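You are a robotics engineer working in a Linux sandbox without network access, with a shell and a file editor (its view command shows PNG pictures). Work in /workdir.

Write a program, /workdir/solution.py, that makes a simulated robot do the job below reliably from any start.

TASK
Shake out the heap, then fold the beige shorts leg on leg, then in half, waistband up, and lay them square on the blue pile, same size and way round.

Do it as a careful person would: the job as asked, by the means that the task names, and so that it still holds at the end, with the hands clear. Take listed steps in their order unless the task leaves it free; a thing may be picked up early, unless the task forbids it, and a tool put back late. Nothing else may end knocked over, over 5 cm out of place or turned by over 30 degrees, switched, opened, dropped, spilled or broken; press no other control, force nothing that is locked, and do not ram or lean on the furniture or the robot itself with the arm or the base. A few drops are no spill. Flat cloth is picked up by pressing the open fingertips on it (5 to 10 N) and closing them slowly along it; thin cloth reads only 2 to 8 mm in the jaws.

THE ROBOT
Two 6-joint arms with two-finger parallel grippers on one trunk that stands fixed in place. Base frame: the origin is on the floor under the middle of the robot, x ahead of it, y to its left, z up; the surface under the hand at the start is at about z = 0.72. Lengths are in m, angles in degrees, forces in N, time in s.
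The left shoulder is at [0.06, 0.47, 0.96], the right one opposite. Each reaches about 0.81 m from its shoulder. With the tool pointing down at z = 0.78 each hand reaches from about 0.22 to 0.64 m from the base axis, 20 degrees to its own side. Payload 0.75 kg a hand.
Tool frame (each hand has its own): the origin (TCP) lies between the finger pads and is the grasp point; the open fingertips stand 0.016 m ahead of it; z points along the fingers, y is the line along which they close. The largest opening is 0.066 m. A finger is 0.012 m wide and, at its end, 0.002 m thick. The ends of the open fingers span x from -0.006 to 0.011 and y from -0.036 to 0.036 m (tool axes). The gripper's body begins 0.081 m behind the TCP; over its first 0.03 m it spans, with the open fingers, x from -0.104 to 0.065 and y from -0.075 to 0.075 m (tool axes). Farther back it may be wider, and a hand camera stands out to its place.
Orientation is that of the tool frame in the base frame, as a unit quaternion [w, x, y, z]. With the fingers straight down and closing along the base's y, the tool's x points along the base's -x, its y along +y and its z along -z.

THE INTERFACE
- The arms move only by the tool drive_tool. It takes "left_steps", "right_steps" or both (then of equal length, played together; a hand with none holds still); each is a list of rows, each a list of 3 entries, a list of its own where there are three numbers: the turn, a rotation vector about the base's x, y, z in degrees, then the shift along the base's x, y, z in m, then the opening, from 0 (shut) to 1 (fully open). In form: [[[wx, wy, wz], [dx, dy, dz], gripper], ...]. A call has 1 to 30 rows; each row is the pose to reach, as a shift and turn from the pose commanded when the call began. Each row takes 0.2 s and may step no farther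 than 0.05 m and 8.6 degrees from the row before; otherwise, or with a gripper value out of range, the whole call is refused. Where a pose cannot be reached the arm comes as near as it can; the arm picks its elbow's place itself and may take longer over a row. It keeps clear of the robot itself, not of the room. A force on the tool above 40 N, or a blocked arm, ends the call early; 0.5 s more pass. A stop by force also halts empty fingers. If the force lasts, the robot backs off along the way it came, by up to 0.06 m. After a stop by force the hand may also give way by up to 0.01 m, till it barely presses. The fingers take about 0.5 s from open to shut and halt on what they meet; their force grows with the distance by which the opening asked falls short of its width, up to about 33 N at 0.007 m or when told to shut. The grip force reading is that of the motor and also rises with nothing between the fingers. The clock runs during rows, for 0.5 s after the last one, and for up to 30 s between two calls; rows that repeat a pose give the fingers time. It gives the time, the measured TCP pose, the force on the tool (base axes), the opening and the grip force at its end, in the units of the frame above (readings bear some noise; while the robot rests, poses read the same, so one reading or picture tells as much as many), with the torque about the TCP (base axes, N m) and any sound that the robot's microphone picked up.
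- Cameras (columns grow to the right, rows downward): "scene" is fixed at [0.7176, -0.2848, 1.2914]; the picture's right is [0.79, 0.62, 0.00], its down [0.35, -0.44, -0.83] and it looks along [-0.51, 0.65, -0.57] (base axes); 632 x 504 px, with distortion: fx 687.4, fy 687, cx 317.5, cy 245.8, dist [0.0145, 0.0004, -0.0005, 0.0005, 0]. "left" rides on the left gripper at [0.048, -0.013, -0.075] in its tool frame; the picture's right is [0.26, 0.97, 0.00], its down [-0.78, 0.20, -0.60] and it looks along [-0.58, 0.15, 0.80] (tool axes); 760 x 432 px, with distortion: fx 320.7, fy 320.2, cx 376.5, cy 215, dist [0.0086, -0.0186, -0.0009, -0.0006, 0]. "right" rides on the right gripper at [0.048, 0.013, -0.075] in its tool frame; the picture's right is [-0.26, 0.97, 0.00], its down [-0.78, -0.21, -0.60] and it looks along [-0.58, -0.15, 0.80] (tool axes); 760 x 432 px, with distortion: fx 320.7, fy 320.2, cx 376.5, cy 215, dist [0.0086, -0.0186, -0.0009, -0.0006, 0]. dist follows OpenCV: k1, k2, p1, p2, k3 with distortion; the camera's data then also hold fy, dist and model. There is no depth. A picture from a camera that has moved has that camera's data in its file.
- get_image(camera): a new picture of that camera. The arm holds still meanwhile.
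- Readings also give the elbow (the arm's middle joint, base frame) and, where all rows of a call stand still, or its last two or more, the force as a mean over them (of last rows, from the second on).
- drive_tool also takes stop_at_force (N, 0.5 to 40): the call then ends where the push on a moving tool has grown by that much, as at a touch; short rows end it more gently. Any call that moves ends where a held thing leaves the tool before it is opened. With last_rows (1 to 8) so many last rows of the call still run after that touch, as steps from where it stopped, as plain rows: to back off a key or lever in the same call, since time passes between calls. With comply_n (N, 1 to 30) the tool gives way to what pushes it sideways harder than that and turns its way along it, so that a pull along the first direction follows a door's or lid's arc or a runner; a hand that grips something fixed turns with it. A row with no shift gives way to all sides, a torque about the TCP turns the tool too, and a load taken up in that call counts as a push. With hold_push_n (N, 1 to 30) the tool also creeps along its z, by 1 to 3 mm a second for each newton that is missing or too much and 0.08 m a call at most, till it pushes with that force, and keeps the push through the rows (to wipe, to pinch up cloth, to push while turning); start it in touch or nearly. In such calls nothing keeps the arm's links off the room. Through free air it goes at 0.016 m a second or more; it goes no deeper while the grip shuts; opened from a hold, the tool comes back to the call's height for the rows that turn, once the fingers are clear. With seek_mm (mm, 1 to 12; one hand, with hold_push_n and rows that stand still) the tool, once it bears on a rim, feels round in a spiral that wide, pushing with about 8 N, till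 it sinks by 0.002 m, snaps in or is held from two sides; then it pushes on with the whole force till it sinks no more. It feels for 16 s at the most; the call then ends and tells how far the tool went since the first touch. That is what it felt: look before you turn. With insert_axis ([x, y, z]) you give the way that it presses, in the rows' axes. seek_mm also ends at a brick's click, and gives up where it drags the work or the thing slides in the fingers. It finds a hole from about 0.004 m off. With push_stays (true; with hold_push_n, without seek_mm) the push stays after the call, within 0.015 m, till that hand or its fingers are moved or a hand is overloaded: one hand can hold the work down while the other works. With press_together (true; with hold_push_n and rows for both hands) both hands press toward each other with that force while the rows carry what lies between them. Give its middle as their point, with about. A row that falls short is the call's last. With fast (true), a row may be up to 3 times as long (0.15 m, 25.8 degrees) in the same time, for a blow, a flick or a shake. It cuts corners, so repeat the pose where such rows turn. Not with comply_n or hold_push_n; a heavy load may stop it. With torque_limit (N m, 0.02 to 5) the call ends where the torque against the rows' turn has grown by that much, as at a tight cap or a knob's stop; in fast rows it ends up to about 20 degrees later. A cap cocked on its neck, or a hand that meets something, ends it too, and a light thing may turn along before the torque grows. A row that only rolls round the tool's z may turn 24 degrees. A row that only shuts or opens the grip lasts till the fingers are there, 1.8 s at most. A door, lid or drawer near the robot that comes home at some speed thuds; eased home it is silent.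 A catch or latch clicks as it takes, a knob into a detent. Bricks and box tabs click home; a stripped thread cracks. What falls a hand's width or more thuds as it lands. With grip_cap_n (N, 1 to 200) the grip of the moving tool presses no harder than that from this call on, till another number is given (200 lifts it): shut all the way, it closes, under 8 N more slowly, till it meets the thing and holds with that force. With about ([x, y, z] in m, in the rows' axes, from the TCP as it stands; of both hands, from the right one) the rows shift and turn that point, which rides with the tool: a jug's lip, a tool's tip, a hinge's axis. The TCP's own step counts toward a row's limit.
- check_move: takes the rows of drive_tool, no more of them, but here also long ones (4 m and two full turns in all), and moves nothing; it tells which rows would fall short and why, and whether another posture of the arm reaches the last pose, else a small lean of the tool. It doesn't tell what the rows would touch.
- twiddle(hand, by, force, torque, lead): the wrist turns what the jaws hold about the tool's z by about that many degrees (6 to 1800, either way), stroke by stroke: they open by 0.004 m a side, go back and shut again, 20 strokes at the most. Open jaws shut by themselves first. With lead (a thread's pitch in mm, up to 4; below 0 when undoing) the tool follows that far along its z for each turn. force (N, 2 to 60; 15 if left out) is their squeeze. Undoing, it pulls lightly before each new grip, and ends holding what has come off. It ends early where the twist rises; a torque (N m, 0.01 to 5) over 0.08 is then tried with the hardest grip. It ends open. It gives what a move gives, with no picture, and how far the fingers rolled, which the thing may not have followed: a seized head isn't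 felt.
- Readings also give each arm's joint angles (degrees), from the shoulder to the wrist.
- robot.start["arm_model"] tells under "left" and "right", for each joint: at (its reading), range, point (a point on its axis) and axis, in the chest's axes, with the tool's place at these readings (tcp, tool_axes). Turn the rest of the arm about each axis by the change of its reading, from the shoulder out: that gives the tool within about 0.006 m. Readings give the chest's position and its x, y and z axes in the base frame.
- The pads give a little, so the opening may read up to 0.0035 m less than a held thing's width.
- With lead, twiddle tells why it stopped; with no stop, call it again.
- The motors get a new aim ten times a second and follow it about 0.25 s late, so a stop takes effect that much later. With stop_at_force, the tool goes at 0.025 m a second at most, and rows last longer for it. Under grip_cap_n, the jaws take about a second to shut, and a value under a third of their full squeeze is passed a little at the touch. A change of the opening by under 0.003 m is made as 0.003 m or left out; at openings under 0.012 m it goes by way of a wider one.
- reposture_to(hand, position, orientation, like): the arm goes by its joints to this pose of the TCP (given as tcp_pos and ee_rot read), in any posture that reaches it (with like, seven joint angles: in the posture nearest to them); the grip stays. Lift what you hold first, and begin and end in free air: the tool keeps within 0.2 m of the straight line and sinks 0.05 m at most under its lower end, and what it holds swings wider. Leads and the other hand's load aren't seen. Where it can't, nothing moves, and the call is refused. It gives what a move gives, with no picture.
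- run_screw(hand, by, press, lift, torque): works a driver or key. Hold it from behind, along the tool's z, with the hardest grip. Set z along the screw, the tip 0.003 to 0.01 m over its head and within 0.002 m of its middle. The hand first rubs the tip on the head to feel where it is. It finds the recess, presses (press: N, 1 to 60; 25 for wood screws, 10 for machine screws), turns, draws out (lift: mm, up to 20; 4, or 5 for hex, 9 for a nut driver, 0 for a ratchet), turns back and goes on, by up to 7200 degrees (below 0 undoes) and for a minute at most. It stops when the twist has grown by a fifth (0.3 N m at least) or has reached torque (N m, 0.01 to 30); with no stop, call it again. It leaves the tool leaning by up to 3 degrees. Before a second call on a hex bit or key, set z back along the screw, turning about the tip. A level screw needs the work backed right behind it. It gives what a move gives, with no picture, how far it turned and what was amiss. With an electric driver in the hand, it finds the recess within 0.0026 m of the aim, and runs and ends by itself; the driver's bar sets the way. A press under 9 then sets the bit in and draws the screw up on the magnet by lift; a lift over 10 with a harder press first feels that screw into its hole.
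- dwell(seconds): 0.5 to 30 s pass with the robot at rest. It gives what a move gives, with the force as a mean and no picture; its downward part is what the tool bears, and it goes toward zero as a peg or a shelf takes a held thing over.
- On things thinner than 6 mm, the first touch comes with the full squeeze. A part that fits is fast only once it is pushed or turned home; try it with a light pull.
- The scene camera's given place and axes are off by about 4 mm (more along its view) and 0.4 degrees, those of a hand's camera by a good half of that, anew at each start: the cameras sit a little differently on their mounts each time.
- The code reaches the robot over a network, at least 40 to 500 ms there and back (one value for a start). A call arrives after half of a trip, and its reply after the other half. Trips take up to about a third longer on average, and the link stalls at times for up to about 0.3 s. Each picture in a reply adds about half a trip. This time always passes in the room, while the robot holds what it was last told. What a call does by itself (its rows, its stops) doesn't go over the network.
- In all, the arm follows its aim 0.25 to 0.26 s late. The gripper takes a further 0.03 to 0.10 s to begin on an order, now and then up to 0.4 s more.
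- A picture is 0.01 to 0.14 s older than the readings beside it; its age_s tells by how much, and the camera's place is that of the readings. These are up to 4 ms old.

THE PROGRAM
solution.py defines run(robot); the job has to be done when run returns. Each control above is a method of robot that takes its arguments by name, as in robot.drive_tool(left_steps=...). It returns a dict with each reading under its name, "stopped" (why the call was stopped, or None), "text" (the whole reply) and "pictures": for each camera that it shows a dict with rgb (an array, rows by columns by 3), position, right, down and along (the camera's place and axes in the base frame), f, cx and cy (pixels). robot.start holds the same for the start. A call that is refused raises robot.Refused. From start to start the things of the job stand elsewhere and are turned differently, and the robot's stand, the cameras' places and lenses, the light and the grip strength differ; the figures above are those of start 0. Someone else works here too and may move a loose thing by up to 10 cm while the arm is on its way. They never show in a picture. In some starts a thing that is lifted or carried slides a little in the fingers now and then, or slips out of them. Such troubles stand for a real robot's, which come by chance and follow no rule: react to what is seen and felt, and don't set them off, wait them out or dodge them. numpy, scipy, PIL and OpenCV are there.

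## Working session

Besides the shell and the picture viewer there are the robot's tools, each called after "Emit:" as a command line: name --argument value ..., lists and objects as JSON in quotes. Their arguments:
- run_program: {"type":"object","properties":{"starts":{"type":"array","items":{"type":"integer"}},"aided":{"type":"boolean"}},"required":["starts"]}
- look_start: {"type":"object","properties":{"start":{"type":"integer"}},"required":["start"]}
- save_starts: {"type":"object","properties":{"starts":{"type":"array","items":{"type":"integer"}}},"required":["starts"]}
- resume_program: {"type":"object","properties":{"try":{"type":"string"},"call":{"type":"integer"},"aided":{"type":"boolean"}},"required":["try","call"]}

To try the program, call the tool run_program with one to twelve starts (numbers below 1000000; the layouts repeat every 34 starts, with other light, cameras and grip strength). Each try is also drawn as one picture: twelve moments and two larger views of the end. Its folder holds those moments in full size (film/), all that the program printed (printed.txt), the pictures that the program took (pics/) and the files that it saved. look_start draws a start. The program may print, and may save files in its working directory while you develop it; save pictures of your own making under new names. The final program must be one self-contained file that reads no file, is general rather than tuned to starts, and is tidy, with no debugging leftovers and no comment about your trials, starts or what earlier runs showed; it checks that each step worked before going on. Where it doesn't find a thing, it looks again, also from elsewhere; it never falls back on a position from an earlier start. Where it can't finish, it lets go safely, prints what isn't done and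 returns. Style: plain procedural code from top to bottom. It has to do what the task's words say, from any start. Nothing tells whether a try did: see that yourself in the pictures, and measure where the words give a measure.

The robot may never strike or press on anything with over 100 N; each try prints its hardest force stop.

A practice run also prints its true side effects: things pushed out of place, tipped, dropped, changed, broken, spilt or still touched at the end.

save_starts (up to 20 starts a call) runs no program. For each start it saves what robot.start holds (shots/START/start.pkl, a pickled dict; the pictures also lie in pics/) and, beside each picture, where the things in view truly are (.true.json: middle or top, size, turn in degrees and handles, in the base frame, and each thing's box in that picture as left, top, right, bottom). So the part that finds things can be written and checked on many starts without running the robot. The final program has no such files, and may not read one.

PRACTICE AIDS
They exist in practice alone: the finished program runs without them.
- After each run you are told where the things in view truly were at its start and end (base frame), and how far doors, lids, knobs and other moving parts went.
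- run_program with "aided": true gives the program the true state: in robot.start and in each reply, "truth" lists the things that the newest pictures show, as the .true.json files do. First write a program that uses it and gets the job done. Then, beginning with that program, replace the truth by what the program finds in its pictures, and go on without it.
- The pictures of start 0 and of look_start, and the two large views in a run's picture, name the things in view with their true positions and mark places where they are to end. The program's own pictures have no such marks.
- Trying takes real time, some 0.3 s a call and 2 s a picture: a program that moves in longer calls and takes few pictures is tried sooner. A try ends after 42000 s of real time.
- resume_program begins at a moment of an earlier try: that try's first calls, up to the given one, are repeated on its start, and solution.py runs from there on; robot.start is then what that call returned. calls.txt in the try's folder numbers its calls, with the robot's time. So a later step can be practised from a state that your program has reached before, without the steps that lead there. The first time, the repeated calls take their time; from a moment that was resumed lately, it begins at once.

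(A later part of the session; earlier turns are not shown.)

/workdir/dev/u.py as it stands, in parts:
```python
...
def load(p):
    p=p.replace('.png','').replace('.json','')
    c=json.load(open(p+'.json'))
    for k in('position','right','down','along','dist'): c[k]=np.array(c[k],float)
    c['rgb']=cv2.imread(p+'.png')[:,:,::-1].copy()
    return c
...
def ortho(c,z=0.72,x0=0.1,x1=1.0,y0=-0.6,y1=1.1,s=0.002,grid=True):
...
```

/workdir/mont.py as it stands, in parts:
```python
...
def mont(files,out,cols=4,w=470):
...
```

```bash
cd /workdir && cat dev/ids.py | head -30; cat dev/e4.py dev/e5.py dev/u.py dev/mock.py mont.py
```

```text
IDS={0: [0.489, 0.3494, 0.9781, 0.3521, -0.0114, 0.9536], 1: [0.4051, 0.2709, 1.0404, 0.3494, -0.0486, 1.0137], 2: [0.2767, 0.0831, 1.0737, 0.3754, -0.1812, 1.0002], 3: [0.3349, 0.11, 1.0106, 0.3862, -0.1552, 0.9796], 4: [0.3287, 0.1291, 1.0426, 0.2659, -0.1121, 1.0723], 5: [0.3354, 0.1096, 1.025, 0.3162, -0.1575, 1.0653], 6: [0.3431, 0.3385, 0.9776, 0.3514, -0.0222, 0.9541], 7: [0.3524, 0.332, 1.0518, 0.352, 0.0093, 0.9532], 8: [0.4301, 0.3111, 1.0073, 0.3462, -0.0654, 0.9804], 9: [0.3356, 0.1094, 1.029, 0.2708, -0.0997, 1.078], 10: [0.2999, 0.1866, 1.0782, 0.3395, -0.0942, 0.995], 11: [0.3483, 0.2308, 1.0723, 0.3447, -0.0724, 1.001], 12: [0.3173, 0.155, 1.0701, 0.3316, -0.1195, 0.9821], 13: [0.3494, 0.2291, 1.0686, 0.2796, -0.0667, 1.0596], 14: [0.348, 0.2827, 1.0681, 0.2803, -0.0688, 1.066], 15: [0.3518, 0.2253, 1.0623, 0.3503, -0.0433, 1.0315], 16: [0.413, 0.2502, 1.0327, 0.2791, -0.0724, 1.0651], 17: [0.3324, 0.1188, 1.0457, 0.3588, -0.2135, 1.0588], 18: [0.3478, 0.2313, 1.0529, 0.2646, -0.1148, 1.0738], 19: [0.4447, 0.3342, 0.9982, 0.3524, -0.0112, 0.9538], 20: [0.3296, 0.3447, 0.9929, 0.3502, -0.0415, 0.9883], 21: [0.4169, 0.4206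, 1.0436, 0.3521, -0.0021, 0.9537], 22: [0.2837, 0.0514, 1.0561, 0.3179, -0.1529, 1.0361], 23: [0.4282, 0.3405, 1.0323, 0.3471, -0.0585, 0.9774], 24: [0.313, 0.1637, 1.0525, 0.3389, -0.0968, 0.9918], 25: [0.3543, 0.2207, 1.0366, 0.3412, -0.0848, 0.9963], 26: [0.2629, 0.1191, 1.0752, 0.2672, -0.1087, 1.0694], 27: [0.3114, 0.1667, 1.0792, 0.338, -0.0998, 1.0085], 28: [0.3349, 0.2504, 1.0848, 0.3435, -0.0774, 0.9939], 29: [0.3427, 0.3739, 1.0349, 0.288, 0.0026, 1.0398], 30: [0.3779, 0.2608, 0.9905, 0.2796, -0.0659, 1.0401], 31: [0.3921, 0.2199, 1.0233, 0.3309, -0.122, 1.0029], 32: [0.3256, 0.1358, 1.053, 0.3426, -0.0842, 1.0147], 33: [0.4325, 0.3926, 1.0748, 0.3507, -0.0303, 0.9539], 34: [0.3984, 0.3074, 1.0297, 0.2833, -0.0554, 1.0685], 35: [0.349, 0.2295, 1.0608, 0.2829, -0.0559, 1.0655]}
def which(robot):
    v=np.array(robot.start['left_tcp_pos']+robot.start['right_tcp_pos'])
    return min(IDS,key=lambda i:np.linalg.norm(v-IDS[i]))
def spread(y,width,toward):
    L=np.array([0.42,y+width/2,1.3]);Rr=np.array([0.42,y-width/2,1.3])
    move(left=(L,orient(-45,65),0),right=(Rr,orient(45,65),0),step=0.049); report('spread')
    shake(SH); snap('scene'); truth()
    def at(x,z,t): return dict(left=([x,L[1],z],orient(-40,t),0),right=([x,Rr[1],z],orient(40,t),0))
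    pts=[(0.62,1.2,70),(0.68,1.08,65),(0.55,0.92,50),(0.26,0.775,15),(0.25,0.752,15)] if toward else [(0.27,1.28,50),(0.27,1.14,50),(0.42,0.94,50),(0.66,0.78,50),(0.67,0.75,50)]
    move(left=[at(*p)['left'] for p in pts],right=[at(*p)['right'] for p in pts],step=0.049); report('laid'); 
    move(**{h:[(None,None,0.7,2),(S[h][0]+[0,SG[h]*0.04,0.03],None,0.8),(S[h][0]+[-0.0 if toward else -0.1,SG[h]*0.04,0.15],None,1)] for h in SH},step=0.049)
    survey(y)
def survey(y):
    move(left=([0.30,y+0.2,1.17],orient(-20,-5),1),right=([0.30,min(y-0.25,-0.17),1.17],orient(35,0),1),step=0.12,turn=20,fast=True,hold=1)
    snap('left');snap('right');snap('scene');truth()
def hang(h,y,z=1.44):
    p=np.array([0.40,y,z]); 
    move(**{h:[(S[h][0]+[0,0,0.15],None,0),(p,orient(azim(h,p),90),0)],OTHER[h]:[(S[OTHER[h]][0],None,1),watch(OTHER[h],p)]},step=0.08,turn=14,fast=True); report('hang',[h])
    shake([h]); snap(OTHER[h]); snap('scene'); truth()
def watch(h,p):
    q=np.array([0.30,p[1]+SG[h]*0.36,1.05]); return (q,look_rot(h,q,[p[0],p[1],1.05]),1)
def run(robot):
    init(robot); n=which(robot); T=truth(); c=np.array(T['centre']); own=np.array(T['own_corners'])
    print('start',n); y=c[1]
    if n in (0,4,8,12,3,1):
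        h='left' if own[3][1]>c[1] else 'right'; g=OTHER[h]
        d=own[3]-c; a=np.degrees(np.arctan2(d[1],d[0]))
        q=np.array([0.30,y+SG[g]*0.36,1.05]); move(**{g:(q,orient(azim(g,q),20),1)},step=0.049)
        pinch({h:(own[3],best_rot(h,own[3],a+90))},opening={0:1,4:0.8,8:0.6,12:0.8,3:0.8,1:0.8}[n],hover=0.13,push={12:4,3:9}.get(n,6))
        hang(h,0.06*SG[h])
        T=truth(False); w=np.array(T['own_corners'][2]); a=azim(g,w); R=orient(a+SG[g]*-20,75); z=R.as_matrix()[:,2]
        move(**{g:(w-0.08*z,R,1)},step=0.049); snap(g); T=truth(); w=np.array(T['own_corners'][2])
        move(**{g:[(w+0.012*z,R,1,3),(None,None,1),(None,None,0,2)]},hold=1); report('air',[g]); snap(g); truth()
        spread(min(y,0.08),0.37,n in(0,4,3,1))
    else:
        h='left'
        q=np.array([0.30,y-0.36,1.05]); move(right=(q,orient(azim('right',q),20),1),step=0.049)
        if n in (10,18,26):
            R=best_rot(h,c,azim(h,c)+90)
            move(left=[([c[0],c[1],0.9],R,1),([c[0],c[1],0.785],R,1),(None,None,0,3)],hold=1,step=0.049); report('top',[h])
        else:
            d=own[1]-c; a=np.degrees(np.arctan2(d[1],d[0]))
            pinch({h:(own[1],best_rot(h,own[1],a+90))},hover=0.13)
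        for k in range(2 if n in (10,18,26) else 1):
            g=OTHER[h]
            hang(h,0.08*SG[h],1.46)
            T=truth(False); i=np.argmin(np.array(T['own_corners'])[:,2]); w=np.array(T['own_corners'][i])
            zz=S[h][0][2]-(w[2]-0.72)
            p0=np.array([0.33,0.03*SG[h],zz-0.04]); p1=np.array([0.33,0.28*SG[h],zz-0.2])
            move(**{h:[(p0,None,0),(p1,orient(azim(h,p1),60),0)]},step=0.049); snap(g); snap('scene'); T=truth(); w=np.array(T['own_corners'][i])
            d=np.array(T['centre'])-w; d[2]=0; d/=np.linalg.norm(d); w=w+0.012*d
            pinch({g:(w,best_rot(g,w,np.degrees(np.arctan2(d[1],d[0]))+90,min_lean=25))})
            if k==0 and n in (10,18,26):
                move(**{h:[(S[h][0]*[1,1,0]+[0,-0.05,0.95],None,0),(None,None,1,2)]},step=0.049); h=g
        spread(min(y,0.08),0.58,True)
def run(robot):
    init(robot); n=which(robot); T=truth(); c=np.array(T['centre']); own=np.array(T['own_corners'])
    v=[0,4,8,12,3,1,10,18,26,14,27,31].index(n); print('start',n,'variant',v%6); y=c[1]
    if v<3:
        p=np.array([0.33,[0.1,0.3,0.5][v],0.85])
        move(left=(p,radial('left',p),1),right=([0.3,-0.3,1.0],orient(30),1))
        for yaw in (0,-45,-90,-135,45,90):
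          for lean in (-20,0,20):
            o=[]
            for z in (0.737,0.79):
                R=orient(yaw,lean,0); w=np.degrees((R*S['left'][1].inv()).as_rotvec()).tolist()
                t=robot.check_move(left_steps=[[w,[0.33-0.01*i-p[0],0,z-p[2]],1] for i in range(16)])['text']
                o.append(t[28:92])
            print('lim',yaw,lean,o)
    if v==3:
        for tw in (0,45,90,-45,-90):
          for x,tilt in ((0.33,0),(0.5,35)):
            pl=np.array([x,0.17,0.95]);pr=pl*[1,-1,1]
            move(left=(pl,radial('left',pl,tilt,tw),0),right=(pr,radial('right',pr,tilt,-tw),0),turn=24,step=0.1)
            print('gap',tw,x,robot.check_move(left_steps=[[[0,0,0],[0,-0.01*i,0],0] for i in range(17)],right_steps=[[[0,0,0],[0,0.01*i,0],0] for i in range(17)])['text'][:110])
    for h in SH:
        g=OTHER[h]; q=np.array([0.30,SG[g]*0.35,1.05])
        u=(c-SH[h])*[1,1,0]; u/=np.linalg.norm(u)
        for back,z,tilt,tw in ((0.13,1.0,0,0),(0.10,0.92,0,0),(-0.02,1.05,25,SG[h]*165),(-0.04,0.93,25,SG[h]*165)):
            p=c*[1,1,0]-back*u+[0,0,z]
            while not ok(h,p,radial(h,p,tilt,tw)): p-=0.01*u
            move(**{h:(p,radial(h,p,tilt,tw),1),g:(q,radial(g,q,0),1)},step=0.1,turn=24,hold=1); snap(h)
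    h='left' if own[3][1]>c[1] else 'right'; g=OTHER[h]
    spec={}
    for k,i in ((h,3),(g,1)):
        d=own[i]-c; spec[k]=(own[i],best_rot(k,own[i],np.degrees(np.arctan2(d[1],d[0]))+90))
    del spec[g]
    q=np.array([0.30,SG[g]*0.35,1.05]); move(**{g:(q,radial(g,q,0),1),h:(None,radial(h,S[h][0],25),1)},step=0.1,turn=24)
    p,R=spec[h]; tg=np.array([p[0],p[1],TABLE+tipz(R)])-0.016*R.as_matrix()[:,2]*[1,1,0]
    move(**{h:[(tg+[0,0,0.13],R,0.9),(tg+[0,0,0.012],None,0.9,3)]})
    move(**{h:(None,None,0.9,4)},hold_push_n=5,insert_axis=[0,0,-1]); report('press',spec)
    v%=6; p=S[h][0]
    if v==0: move(**{h:(None,None,0)},hold=2,hold_push_n=5,insert_axis=[0,0,-1])
    if v==1: move(**{h:(None,None,0)},hold=2)
    if v==2: move(**{h:(None,None,0)},hold=2,grip_cap_n=30)
    if v==3: move(**{h:(p+[0,0,0.003],None,0,6)},hold=2)
    if v==4: move(**{h:(p+[0,0,0.003],None,0,6)},hold=2,grip_cap_n=30)
    if v==5: move(**{h:(None,None,0.2)},hold=0); report('half',spec); move(**{h:(p+[0,0,0.006],None,0)},hold=2)
    report('shut',spec); snap(h)
    move(**{h:(S[h][0]+[0,0,0.04],None,0)}); report('lift',spec)
    move(**{h:(None,None,0)},hold=2,grip_cap_n=28); report('cap28',spec)
    move(**{h:(None,None,0)},hold=2,grip_cap_n=200); report('cap200',spec)
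    move(**{h:[(None,None,0.02),(None,None,0)]},hold=1); report('wiggle',spec)
    truth()
import json,cv2,numpy as np,glob,sys
sys.path.insert(0,'/workdir')
from mont import mont
def load(p):
    p=p.replace('.png','').replace('.json','')
    c=json.load(open(p+'.json'))
    for k in('position','right','down','along','dist'): c[k]=np.array(c[k],float)
    c['rgb']=cv2.imread(p+'.png')[:,:,::-1].copy()
    return c
def proj(c,P):
    P=np.asarray(P,float);d=P-c['position']
    z=np.maximum(d@c['along'],1e-4);x=d@c['right']/z;y=d@c['down']/z
    k1,k2,p1,p2,k3=c['dist'];r=np.minimum(x*x+y*y,2.5);g=1+k1*r+k2*r*r+k3*r**3
    return np.stack([c['cx']+c['f']*(x*g+2*p1*x*y+p2*(r+2*x*x)),c['cy']+c['fy']*(y*g+p1*(r+2*y*y)+2*p2*x*y)],-1)
def unproj(c,uv,z):
    K=np.array([[c['f'],0,c['cx']],[0,c['fy'],c['cy']],[0,0,1]])
    n=cv2.undistortPoints(np.array(uv,float).reshape(-1,1,2),K,c['dist']).reshape(-1,2)
    d=n[:,:1]*c['right']+n[:,1:]*c['down']+c['along']
    return c['position']+d*((z-c['position'][2])/d[:,2])[:,None]
def ortho(c,z=0.72,x0=0.1,x1=1.0,y0=-0.6,y1=1.1,s=0.002,grid=True):
    X,Y=np.meshgrid(np.arange(x1,x0,-s),np.arange(y1,y0,-s),indexing='ij')
    uv=proj(c,np.stack([X,Y,X*0+z],-1)).astype(np.float32)
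    im=cv2.remap(c['rgb'][:,:,::-1],uv[...,0],uv[...,1],cv2.INTER_LINEAR)
    if grid:
        for x in np.arange(np.ceil(x0*10),x1*10):
            for y in np.arange(np.ceil(y0*10),y1*10):
                cv2.drawMarker(im,(int(round((y1-y/10)/s)),int(round((x1-x/10)/s))),(0,0,255),0,5)
            cv2.putText(im,'%.1f'%(x/10),(0,int((x1-x/10)/s)),0,0.4,(0,255,255))
        for y in np.arange(np.ceil(y0*10),y1*10): cv2.putText(im,'%.1f'%(y/10),(int((y1-y/10)/s)-8,im.shape[0]-4),0,0.4,(0,255,255))
    return im
import sys,pickle,json,numpy as np,os
from scipy.spatial.transform import Rotation as Rot
sys.path.insert(0,'/workdir/dev')
import lib0
class R:
    class Refused(Exception): pass
    def __init__(s,n):
        s.start=pickle.load(open(f'/workdir/shots/{n}/start.pkl','rb')); s.start['truth']=json.load(open(f'/workdir/shots/{n}/pics/000_scene.true.json'))['things']
        s.r=dict(s.start); s.n=n
    def drive_tool(s,fast=False,**k):
        r=dict(s.r); n=0
        for h in('left','right'):
            rows=k.get(h+'_steps')
            if rows is None: continue
            assert 1<=len(rows)<=30 and n in(0,len(rows)); n=len(rows)
            p0=np.array(r[h+'_tcp_pos']);R0=lib0.q2r(r[h+'_ee_rot']);pp,RR=p0,R0;bad=0
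            for w,d,g in rows:
                p=p0+d;Q=Rot.from_rotvec(np.radians(w))*R0
                assert np.linalg.norm(p-pp)<=(0.15 if fast else 0.05) and np.degrees((Q*RR.inv()).magnitude())<=(25.8 if fast else 8.6)
                if not lib0.ok(h,p,Q) and not bad: print(s.n,'t',round(r['time_s'],1),'unreach',h,p.round(3),lib0.ik(h,p,Q));bad=1
                pp,RR=p,Q
            r[h+'_tcp_pos']=p.tolist();r[h+'_ee_rot']=lib0.r2q(Q);r[h+'_width']=max(g*0.066,0.004)
        r['time_s']+=0.2*n+0.6;s.r=r;return dict(r)
    def get_image(s,camera): return {'pictures':s.start['pictures'],'truth':s.start['truth']}
    def check_move(s,**k): return {'text':''}
    def dwell(s,seconds): s.r['time_s']+=seconds; return dict(s.r)
os.chdir('/workdir/tmp')
for n in map(int,sys.argv[1:]):
    g={};exec(compile(open('/workdir/solution.py').read(),'/workdir/solution.py','exec'),g); r=R(n); g['run'](r); print(n,'time',r.r['time_s'])
import sys,cv2,numpy as np
def mont(files,out,cols=4,w=470):
    ims=[]
    for f in files:
        im=cv2.imread(f) if isinstance(f,str) else f
        im=cv2.resize(im,(w,int(im.shape[0]*w/im.shape[1])),interpolation=cv2.INTER_AREA)
        if isinstance(f,str): cv2.putText(im,'/'.join(f.split('/')[-3:])[-36:],(3,14),0,0.45,(0,255,255),1)
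        ims.append(im)
    h=max(i.shape[0] for i in ims)
    ims=[np.pad(i,((0,h-i.shape[0]),(0,0),(0,0))) for i in ims]
    while len(ims)%cols: ims.append(ims[0]*0)
    cv2.imwrite(out,np.vstack([np.hstack(ims[i:i+cols]) for i in range(0,len(ims),cols)]))
if __name__=='__main__':
    mont(sys.argv[4:],sys.argv[1],int(sys.argv[2]),int(sys.argv[3]))
```

```bash
cd /workdir && cat dev/cal.py
```

```text
import sys;sys.path.insert(0,'dev')
from u import *
exec(open('dev/lib0.py').read()); exec(open('dev/lib2.py').read())
from scipy.optimize import least_squares
np.set_printoptions(precision=2,suppress=True,linewidth=200)
def fingers(h):
    m=np.zeros((432,760),np.uint8)
    cv2.fillPoly(m,[np.array([(0,135),(280,113),(280,150),(135,432),(0,432)]),np.array([(473,195),(488,167),(700,275),(760,290),(760,432),(524,432)])],1)
    m=cv2.dilate(m,np.ones((41,41),np.uint8))
    return m[:,::-1] if h=='right' else m
def rays(c,uv):
    K=np.array([[c['f'],0,c['cx']],[0,c['fy'],c['cy']],[0,0,1]])
    n=cv2.undistortPoints(np.array(uv,float).reshape(-1,1,2),K,c['dist']).reshape(-1,2)
    d=n[:,:1]*c['right']+n[:,1:]*c['down']+c['along']; return d/np.linalg.norm(d,axis=1)[:,None]
def edges(c,h):
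    im=cv2.GaussianBlur(c['rgb'].astype(np.float32),(0,0),1.0)+4
    g=((im[...,1]>1.13*im[...,0])&(im[...,1]>1.0*im[...,2])&(im[...,1]>40)).astype(np.uint8)
    g=cv2.morphologyEx(g,cv2.MORPH_OPEN,np.ones((3,3),np.uint8))
    f=fingers(h) if h!='scene' else g*0; P=[];Q=[]
    for k in cv2.findContours(g,cv2.RETR_LIST,cv2.CHAIN_APPROX_NONE)[0]:
        k=k[:,0]
        if len(k)<100: continue
        t=np.roll(k,-6,0)-np.roll(k,6,0)
        s=(f[k[:,1],k[:,0]]==0)&(k[:,0]>3)&(k[:,1]>3)&(k[:,0]<g.shape[1]-4)&(k[:,1]<g.shape[0]-4)&(np.arange(len(k))%5==0)
        P.append(k[s]);Q.append((k+t*0.1)[s])
    return rays(c,np.vstack(P)),rays(c,np.vstack(Q))
def rect(cx,cy,a,b,yaw,z):
    R=Rot.from_euler('z',yaw,degrees=True); k=R.apply([[-a/2,-b/2,0],[a/2,-b/2,0],[a/2,b/2,0],[-a/2,b/2,0]])+[cx,cy,z]; return [(k[i],k[(i+1)%4]) for i in range(4)]
def match(o,d,d2,segs,tol):
    best=np.full(len(d),tol);idx=np.full(len(d),-1); nn=np.cross(d,d2); nn/=np.linalg.norm(nn,axis=1)[:,None]+1e-12
    for i,(a,b) in enumerate(segs):
        n=np.cross(a-o,b-o);n/=np.linalg.norm(n); e=abs(d@n)
        s=(e<best)&(np.cross(a-o,d)@n>0)&(np.cross(d,b-o)@n>0)&(abs(nn@n)>0.97)
        best[s]=e[s];idx[s]=i
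    return idx
def resid(o,d,idx,segs):
    A=np.array(segs);n=np.cross(A[:,0]-o,A[:,1]-o);n/=np.linalg.norm(n,axis=1)[:,None]
    return (d[idx>=0]*n[idx[idx>=0]]).sum(1)
if __name__=='__main__':
 for s,yr in ((0,-0.45),(1,-0.45),(12,-0.55)):
  th={x['name']:x for c in('scene','left','right') for x in json.load(open(f'shots/{s}/pics/000_{c}.true.json'))['things']}; b=th['pile board']
  log=pickle.load(open(f'runs/006_start{s}/log.pkl','rb')); files=sorted(glob.glob(f'runs/006_start{s}/pics/*.png'))[3:]
  for H in SH:
    V=[]
    for (h,c,r),f in zip(log,files):
        if h!=H: continue
        c=load(f); q=np.array(r[h+'_joint angles'])[[0,1,3,4,5,6]]*([-1,1,1,-1,1,-1] if h=='left' else 1); V.append((c,q,*edges(c,h),np.array(r[h+'_tcp_pos'])))
    def segs(x): return rect(x[0]+x[2]/2,x[1]+x[3]/2,x[2],x[3],0,0.72)+rect(*b['centre'][:2],0.34,0.31,b['yaw'],0.726)
    def cam(v,x):
        c,q,d,d2,_=v; p0,R0=fk(H,q);p1,R1=fk(H,q+x[4:10]); D=R1*R0.inv()
        return p1+D.apply(c['position']-p0),D.apply(d),D.apply(d2)
    x0=np.r_[0.185,yr,0.8,1.5,np.zeros(6)];x=x0.copy(); sig=np.r_[.02,.1,.02,.05,1,1,1,3,3,3]
    for tol in (0.15,0.1,0.06,0.04,0.03):
        I=[match(*cam(v,x),segs(x),tol) for v in V]
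        f=lambda x:np.concatenate([resid(*cam(v,x)[:2],i,segs(x))/(tol/3) for v,i in zip(V,I)]+[(x-x0)/sig*0.5])
        x=least_squares(f,x,loss='cauchy').x
    print(s,H,'table',np.round(x[:4]*1000),'off',x[4:],'med deg',np.degrees(np.median(abs(f(x)))*tol/3).round(2))
    for v,i in zip(V,I):
        o,d,d2=cam(v,x); w=np.zeros(3)
        for tol in (0.04,0.02):
            D=Rot.from_rotvec(w); i=match(o,D.apply(d),D.apply(d2),segs(x),tol)
            g=lambda w:np.r_[resid(o,Rot.from_rotvec(w).apply(d),i,segs(x))/0.005,w/0.02]
            w=least_squares(g,w,loss='cauchy').x
        if s==12 or H=='left' and s==0: print('    ',v[1].round(),np.degrees(w),np.bincount(i+1,minlength=9)[1:],np.degrees(np.median(abs(g(w)))*.005).round(2),((fk(H,v[1]+x[4:10])[0]-fk(H,v[1])[0])*1000).round())
```

View /workdir/runs/007_start12/film.png

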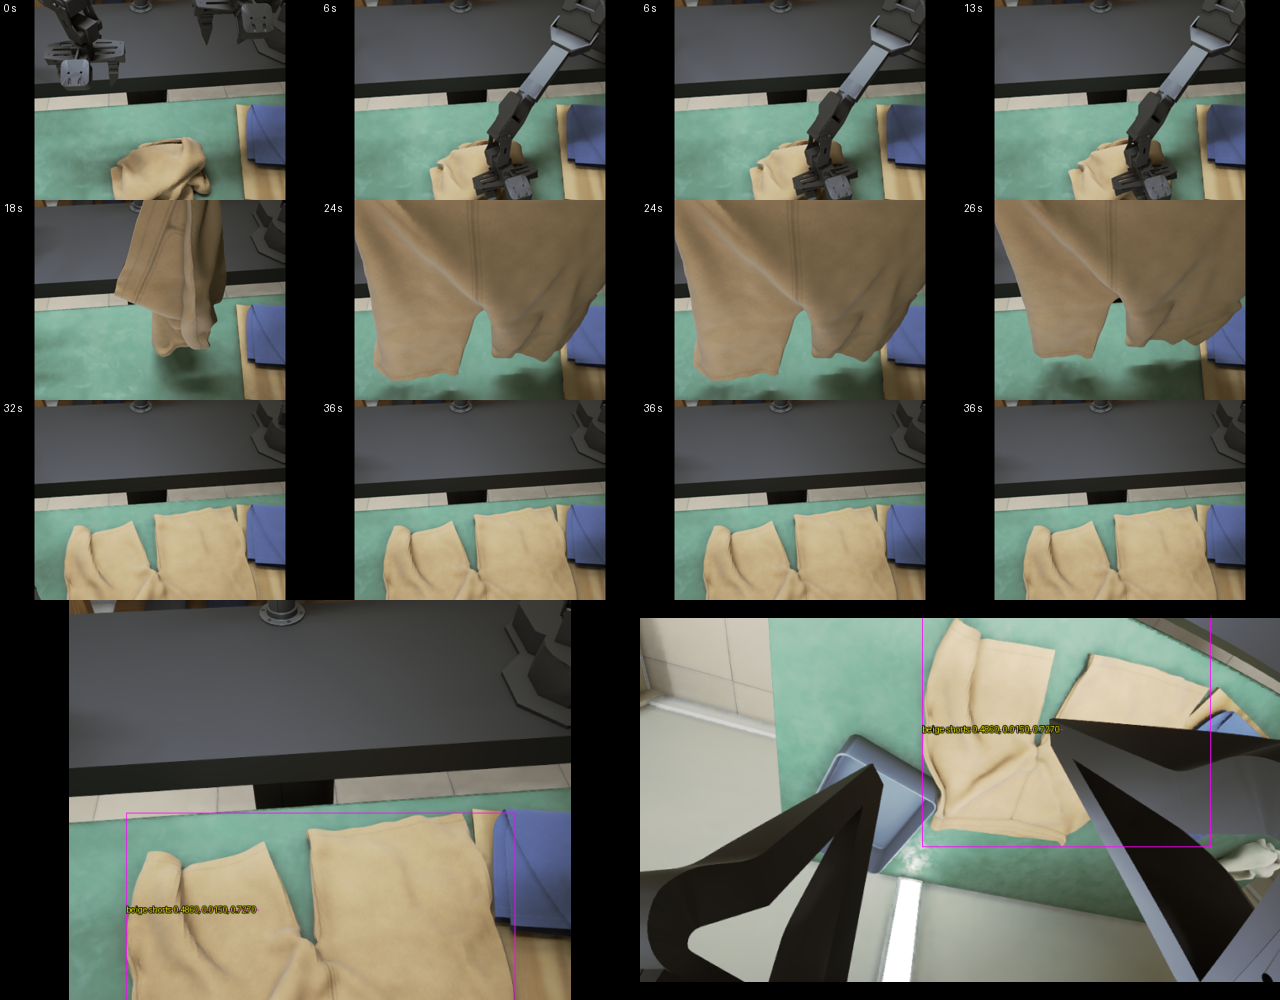

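```bash
cd /workdir && cat runs/007_start12/log.txt | cut -c1-420; ls runs/007_start12/pics; cat shots/12/pics/000_scene.true.json
```

```text
[0]    TRUTH own [[0.403, 0.041, 0.721], [0.412, -0.088, 0.721], [0.517, -0.087, 0.726], [0.542, 0.061, 0.722]] neck [0.469, -0.045, 0.721] c [0.449, 0.031, 0.753] top 0.835 open 0.18 {}
[0] start 12
[18] hover t=4.2 left pos [0.531 0.063 0.753] err [-2  3 -1] F [-10.8, 10.9, 6.4] w 0.0521 g 0.1
[64] press t=5.5 left pos [0.533 0.061 0.746] err [ 0  1 -7] F [-10.6, 11.3, 10.0] w 0.0518 g 0.1
[310] shut t=12.8 left pos [0.535 0.057 0.746] err [ 2 -2 -7] F [-6.2, 6.8, 10.0] w 0.003 g 10.8
[377] hang t=15.4 left pos [0.413 0.055 1.43 ] err [ 13  -5 -10] F [-10.2, 11.0, -16.2] w 0.003 g 10.3
[430] shake t=17.7 left pos [0.412 0.05  1.43 ] err [ 12 -10 -10] F [-10.6, 11.9, -20.2] w 0.003 g 10.4
[436]    TRUTH own [[0.507, 0.09, 0.967], [0.346, 0.023, 0.76], [0.423, -0.053, 1.081], [0.437, 0.041, 1.416]] neck [0.465, -0.014, 1.228] c [0.42, 0.056, 1.092] top 1.434 open 0.12 {}
[470]    TRUTH own [[0.507, 0.08, 0.967], [0.331, 0.016, 0.763], [0.45, -0.064, 1.084], [0.437, 0.042, 1.416]] neck [0.475, -0.015, 1.229] c [0.42, 0.055, 1.093] top 1.434 open 0.12 {}
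[519] air t=22.7 right pos [ 0.453 -0.054  1.077] err [-1 -1 -3] F [-8.3, -6.5, 0.0] w 0.0035 g 32.7
[521]    TRUTH own [[0.518, 0.077, 0.969], [0.351, 0.026, 0.761], [0.45, -0.065, 1.082], [0.437, 0.042, 1.416]] neck [0.469, -0.018, 1.229] c [0.429, 0.054, 1.092] top 1.434 open 0.11 {}
[551] spread t=24.3 left pos [0.432 0.204 1.294] err [ 12 -12  -6] F [10.0, -8.4, 6.5] w 0.003 g 10.9
[551] spread t=24.3 right pos [ 0.423 -0.144  1.285] err [  3  10 -15] F [0.9, 2.7, -6.6] w 0.0032 g 33.2
[575] shake t=26.0 left pos [0.424 0.207 1.29 ] err [  4  -9 -10] F [-7.7, 1.9, -11.4] w 0.0032 g 10.8
[575] shake t=26.0 right pos [ 0.413 -0.142  1.295] err [-7 12 -5] F [-7.0, -4.6, -12.0] w 0.0032 g 33.0
[576]    TRUTH own [[0.392, 0.238, 0.819], [0.375, -0.129, 0.836], [0.405, -0.15, 1.3], [0.44, 0.202, 1.274]] neck [0.424, 0.01, 1.296] c [0.418, 0.023, 1.069] top 1.311 open 0.12 {}
[675] STOPPED stopped in row 20 (right hand): the force on the tool passed its limit at 42 N (the readings are from after the stop); the commanded pose is now the measured one []
[675] laid t=31.8 left pos [0.658 0.198 0.741] err [0 0 0] F [14.2, -4.8, -11.9] w 0.0032 g 11.0
[675] laid t=31.8 right pos [ 0.672 -0.129  0.814] err [0 0 0] F [10.4, 5.7, -4.8] w 0.0032 g 33.2
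[707]    TRUTH own [[0.231, 0.252, 0.723], [0.277, -0.227, 0.736], [0.733, -0.133, 0.74], [0.684, 0.208, 0.723]] neck [0.715, 0.02, 0.722] c [0.486, 0.015, 0.727] top 0.76 open 0.83 {}
000_left.json
000_left.png
000_right.json
000_right.png
000_scene.json
000_scene.png
005_left.json
005_left.png
010_right.json
010_right.png
011_scene.json
011_scene.png
013_right.json
013_right.png
015_right.json
015_right.png
019_scene.json
019_scene.png
024_left.json
024_left.png
025_right.json
025_right.png
026_scene.json
026_scene.png
{"time_s": 0.0, "things": [{"name": "beige shorts", "centre": [0.449, 0.031, 0.753], "corners": [[0.356, 0.105, 0.754], [0.411, -0.118, 0.722], [0.53, -0.093, 0.723], [0.503, 0.136, 0.721]], "top_z": 0.835, "own_corners": [[0.403, 0.041, 0.721], [0.412, -0.088, 0.721], [0.517, -0.087, 0.726], [0.542, 0.061, 0.722]], "lies_open": 0.18, "neck": [0.469, -0.045, 0.721], "box": [191, 345, 443, 506]}, {"name": "folded blue shorts", "centre": [0.403, 0.417, 0.752], "size": [0.317, 0.278, 0.016], "yaw": -100.0, "tilt": 0, "foot_top_z": [0.744, 0.76], "box": [534, 262, 645, 428]}, {"name": "work basket", "centre": [0.649, -0.315, 0.765], "size": [0.29, 0.22, 0.09], "yaw": -17.0, "tilt": 0, "foot_top_z": [0.72, 0.81], "box": [-10, 499, 20, 507]}, {"name": "folded blue shorts", "centre": [0.41, 0.422, 0.736], "size": [0.317, 0.278, 0.016], "yaw": -103.0, "tilt": 0, "foot_top_z": [0.728, 0.744], "box": [536, 399, 645, 441]}, {"name": "pile board", "centre": [0.408, 0.421, 0.724], "size": [0.34, 0.31, 0.008], "yaw": -101.0, "tilt": 0, "foot_top_z": [0.72, 0.728], "box": [506, 263, 645, 507]}]}
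```

```bash
cd /workdir && python3 -c "
import sys;sys.path.insert(0,'dev')
from u import *
fs=sorted(glob.glob('runs/006_start0/pics/*left.png'))
mont(fs[:12],'tmp/a.png',3,620)
"
```

```text
(no output)
```

View /workdir/tmp/a.png

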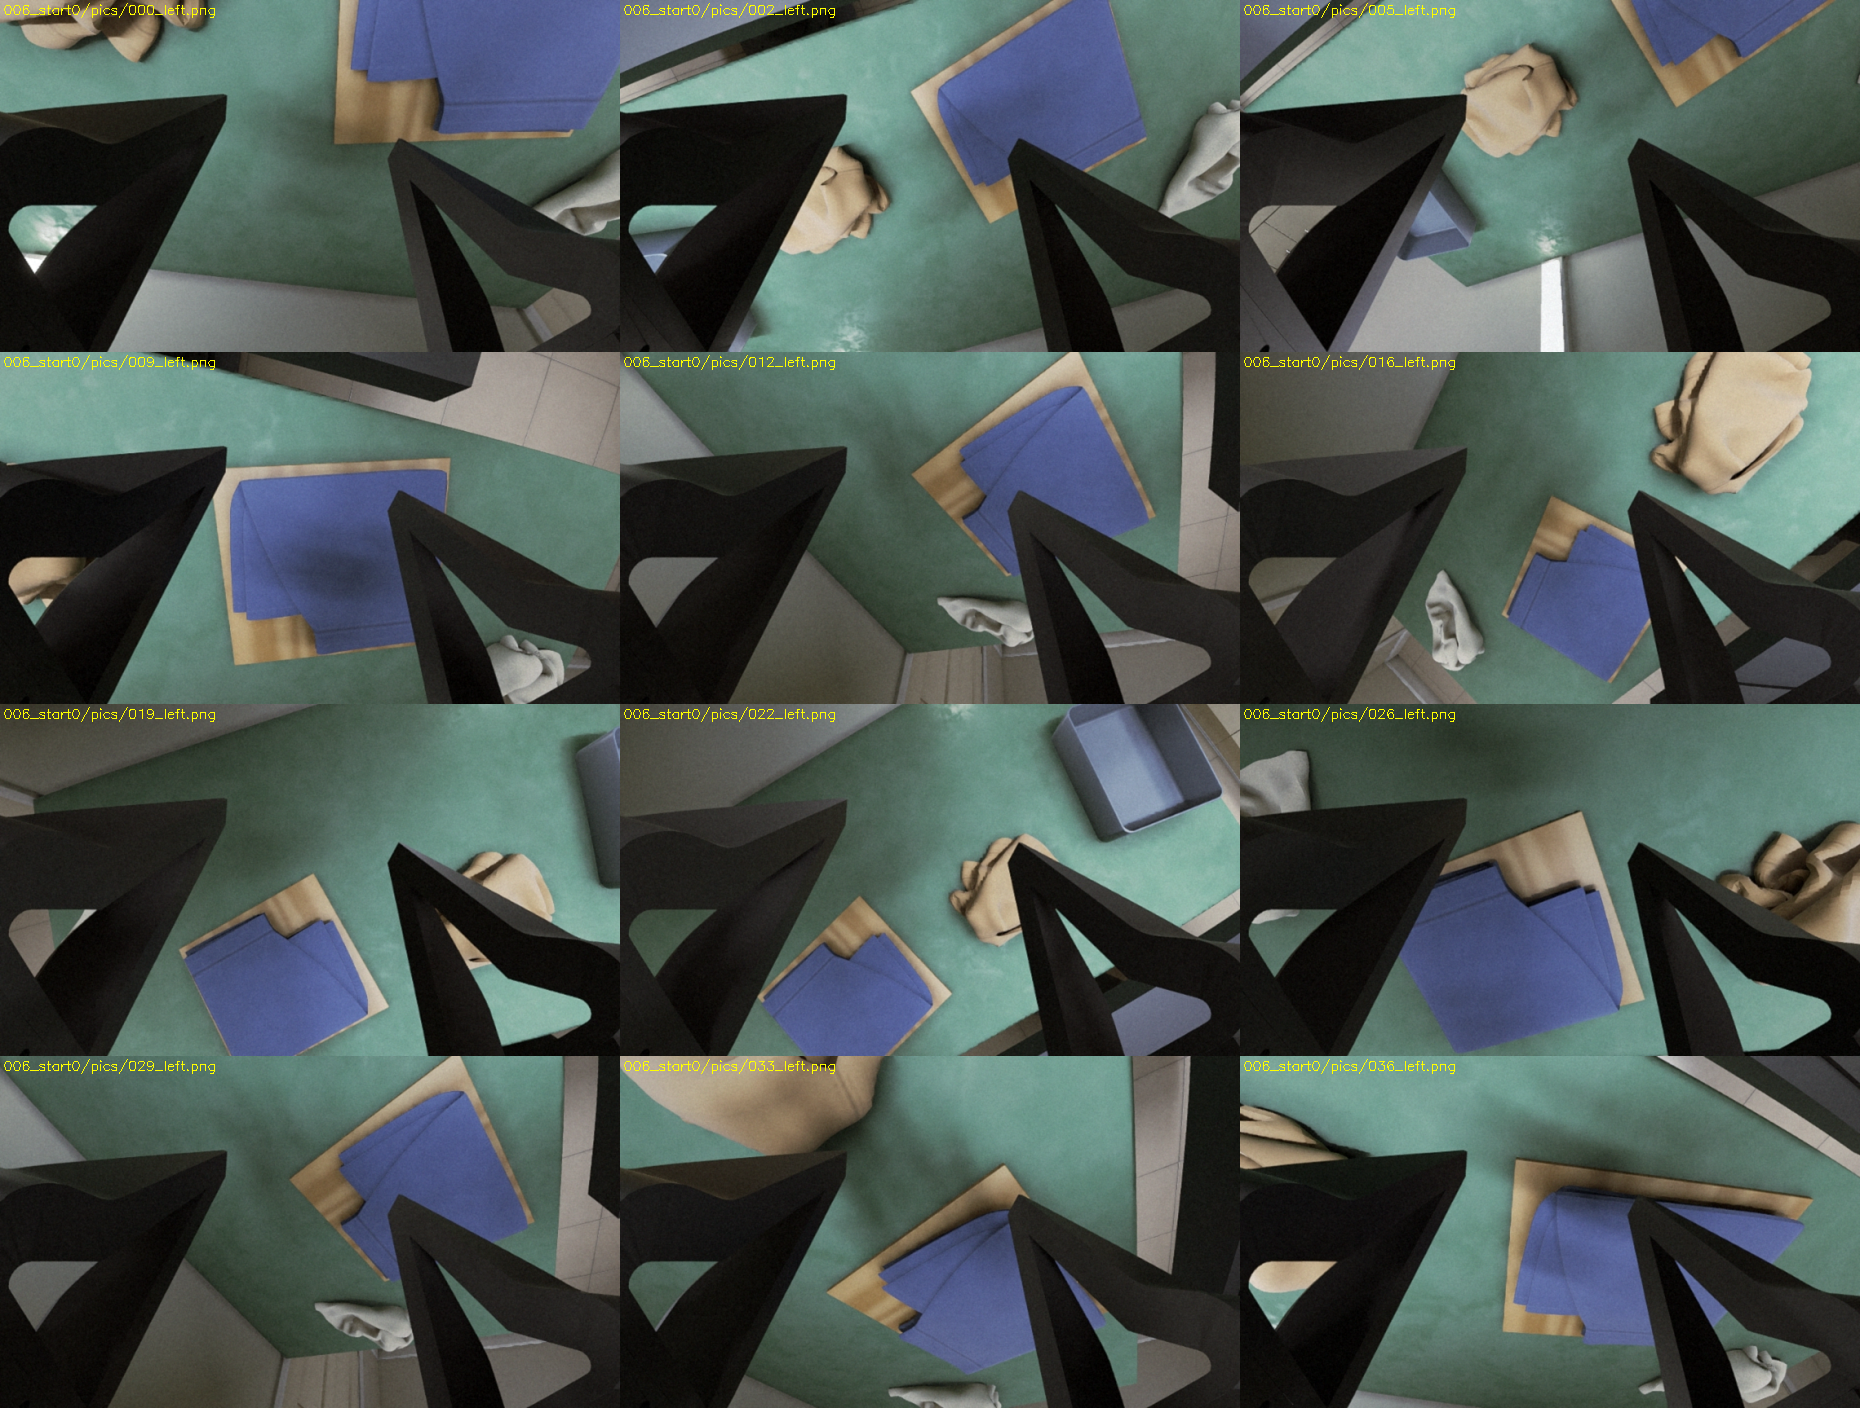

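```bash
cd /workdir && python3 -c "
import sys;sys.path.insert(0,'dev')
from u import *
ims=[ortho(load('runs/007_start12/pics/'+f),0.724,0.15,0.85,-0.35,0.4,0.0012) for f in ('024_left','025_right','026_scene')]
mont(ims+['runs/007_start12/pics/019_scene.png','runs/007_start12/pics/011_scene.png','runs/007_start12/pics/010_right.png'],'tmp/a.png',3,620)
"
```

```text
(no output)
```

View /workdir/tmp/a.png

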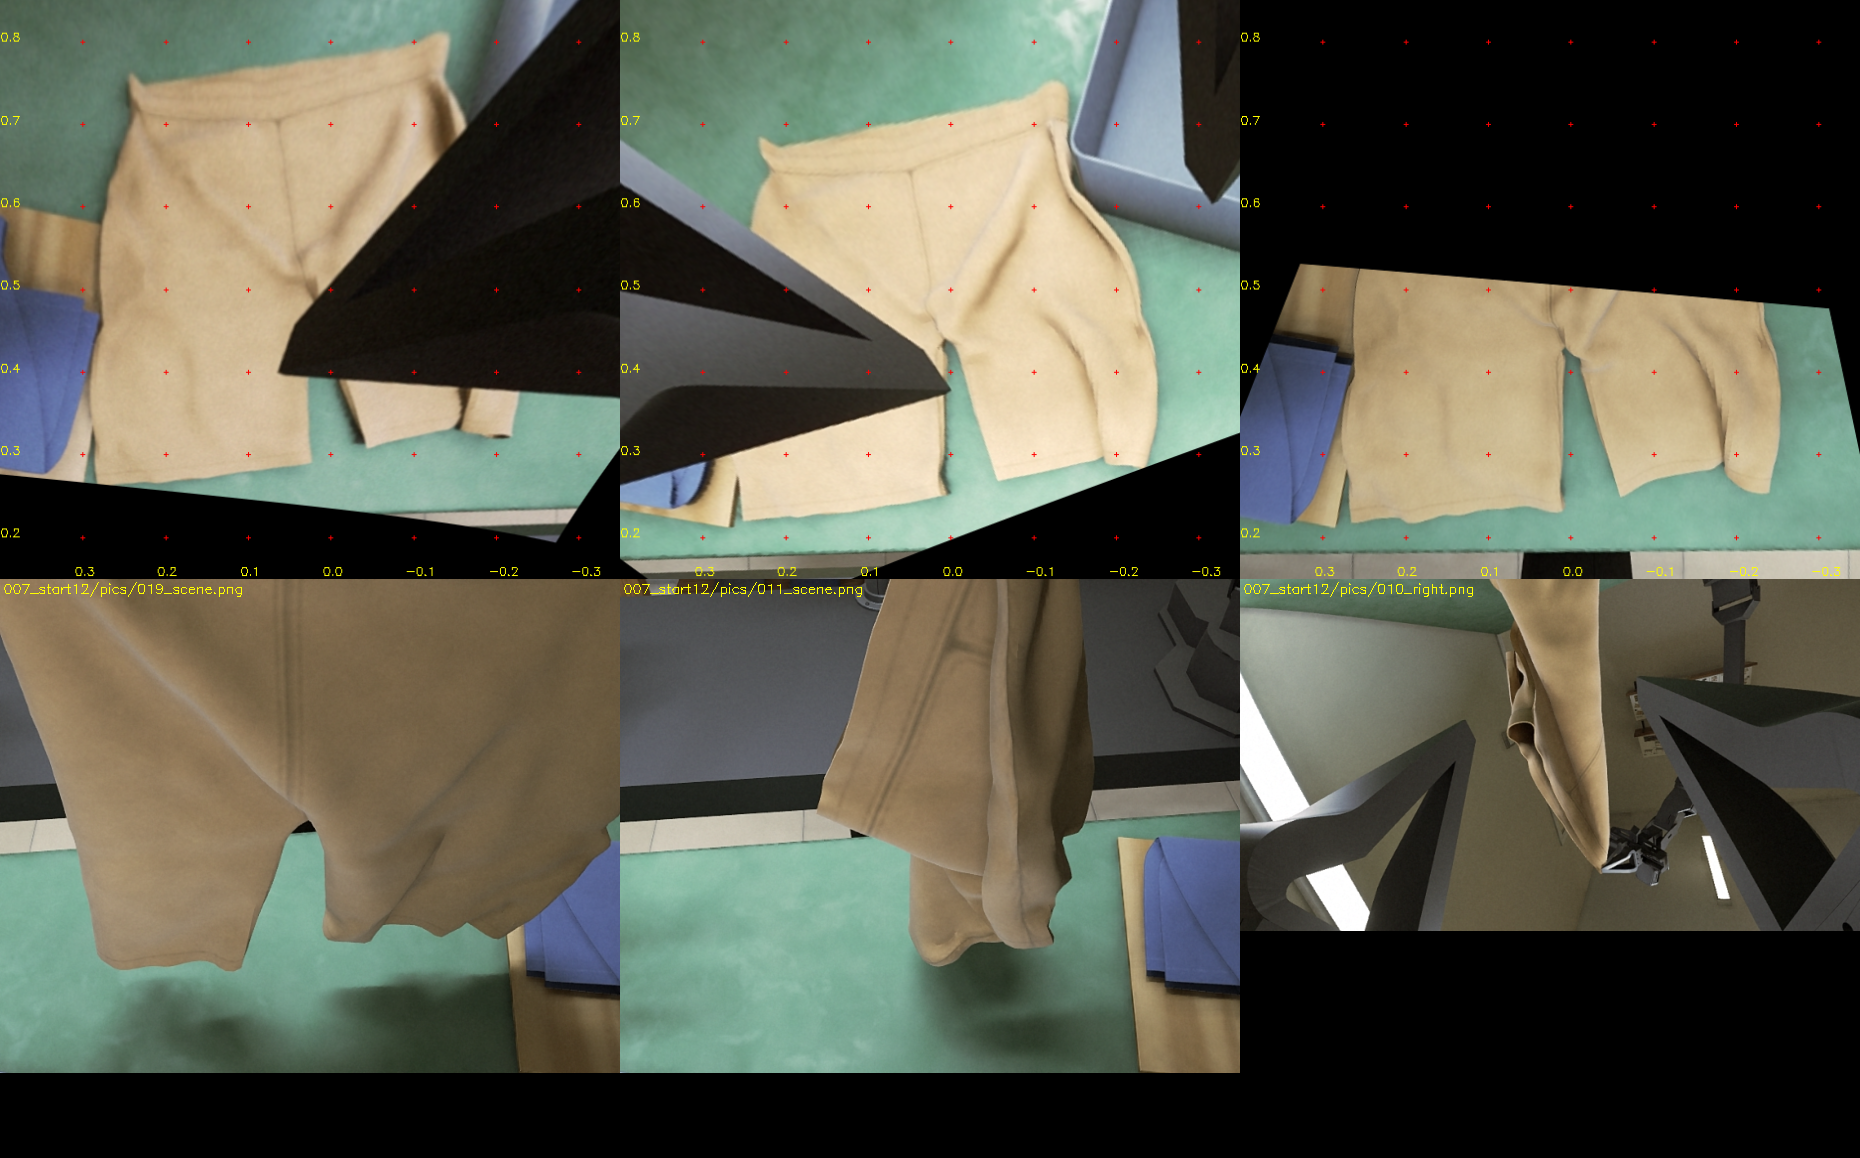

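```bash
cd /workdir && cat > dev/lay.py <<'E'
import sys;sys.path.insert(0,'dev')
from u import *
def things(s): return {x['name']:x for c in('scene','left','right') for x in json.load(open(f'/workdir/shots/{s}/pics/000_{c}.true.json'))['things']}
if __name__=='__main__':
  ims=[]
  for s in range(34):
    th=things(s); im=np.full((200,310,3),255,np.uint8); P=lambda x,y:(int((0.9-y)*200),int((1.05-x)*200))
    for y in np.arange(-0.6,0.9,0.2): cv2.line(im,P(0,y),P(1,y),(150,150,150) if abs(y)<.01 else (225,225,225))
    for x in np.arange(0.2,1.01,0.2): cv2.line(im,P(x,-1),P(x,1),(225,225,225))
    for sy in(.47,-.47): cv2.circle(im,P(.06,sy),int(.68*200),(0,180,0))
    for n,col in(('work basket',(0,0,255)),('pile board',(255,0,0))):
        if n not in th: continue
        t=th[n];a=np.radians(t['yaw']);R=np.array([[np.cos(a),-np.sin(a)],[np.sin(a),np.cos(a)]])
        k=(np.array([[1,1],[1,-1],[-1,-1],[-1,1]])*t['size'][:2]/2)@R.T+t['centre'][:2]
        cv2.polylines(im,[np.array([P(*q) for q in k])],True,col,2)
    if 'beige shorts' in th:
        t=th['beige shorts'];cv2.circle(im,P(*t['centre'][:2]),22,(0,140,200),2);cv2.circle(im,P(*t['own_corners'][3][:2]),4,(0,0,0),-1)
    cv2.putText(im,str(s),(3,18),0,.6,(0,0,0),2); cv2.rectangle(im,(0,0),(309,199),(0,0,0)); ims.append(im)
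  mont(ims,'tmp/a.png',6,310)
E
python3 dev/lay.py
```

```text
(no output)
```

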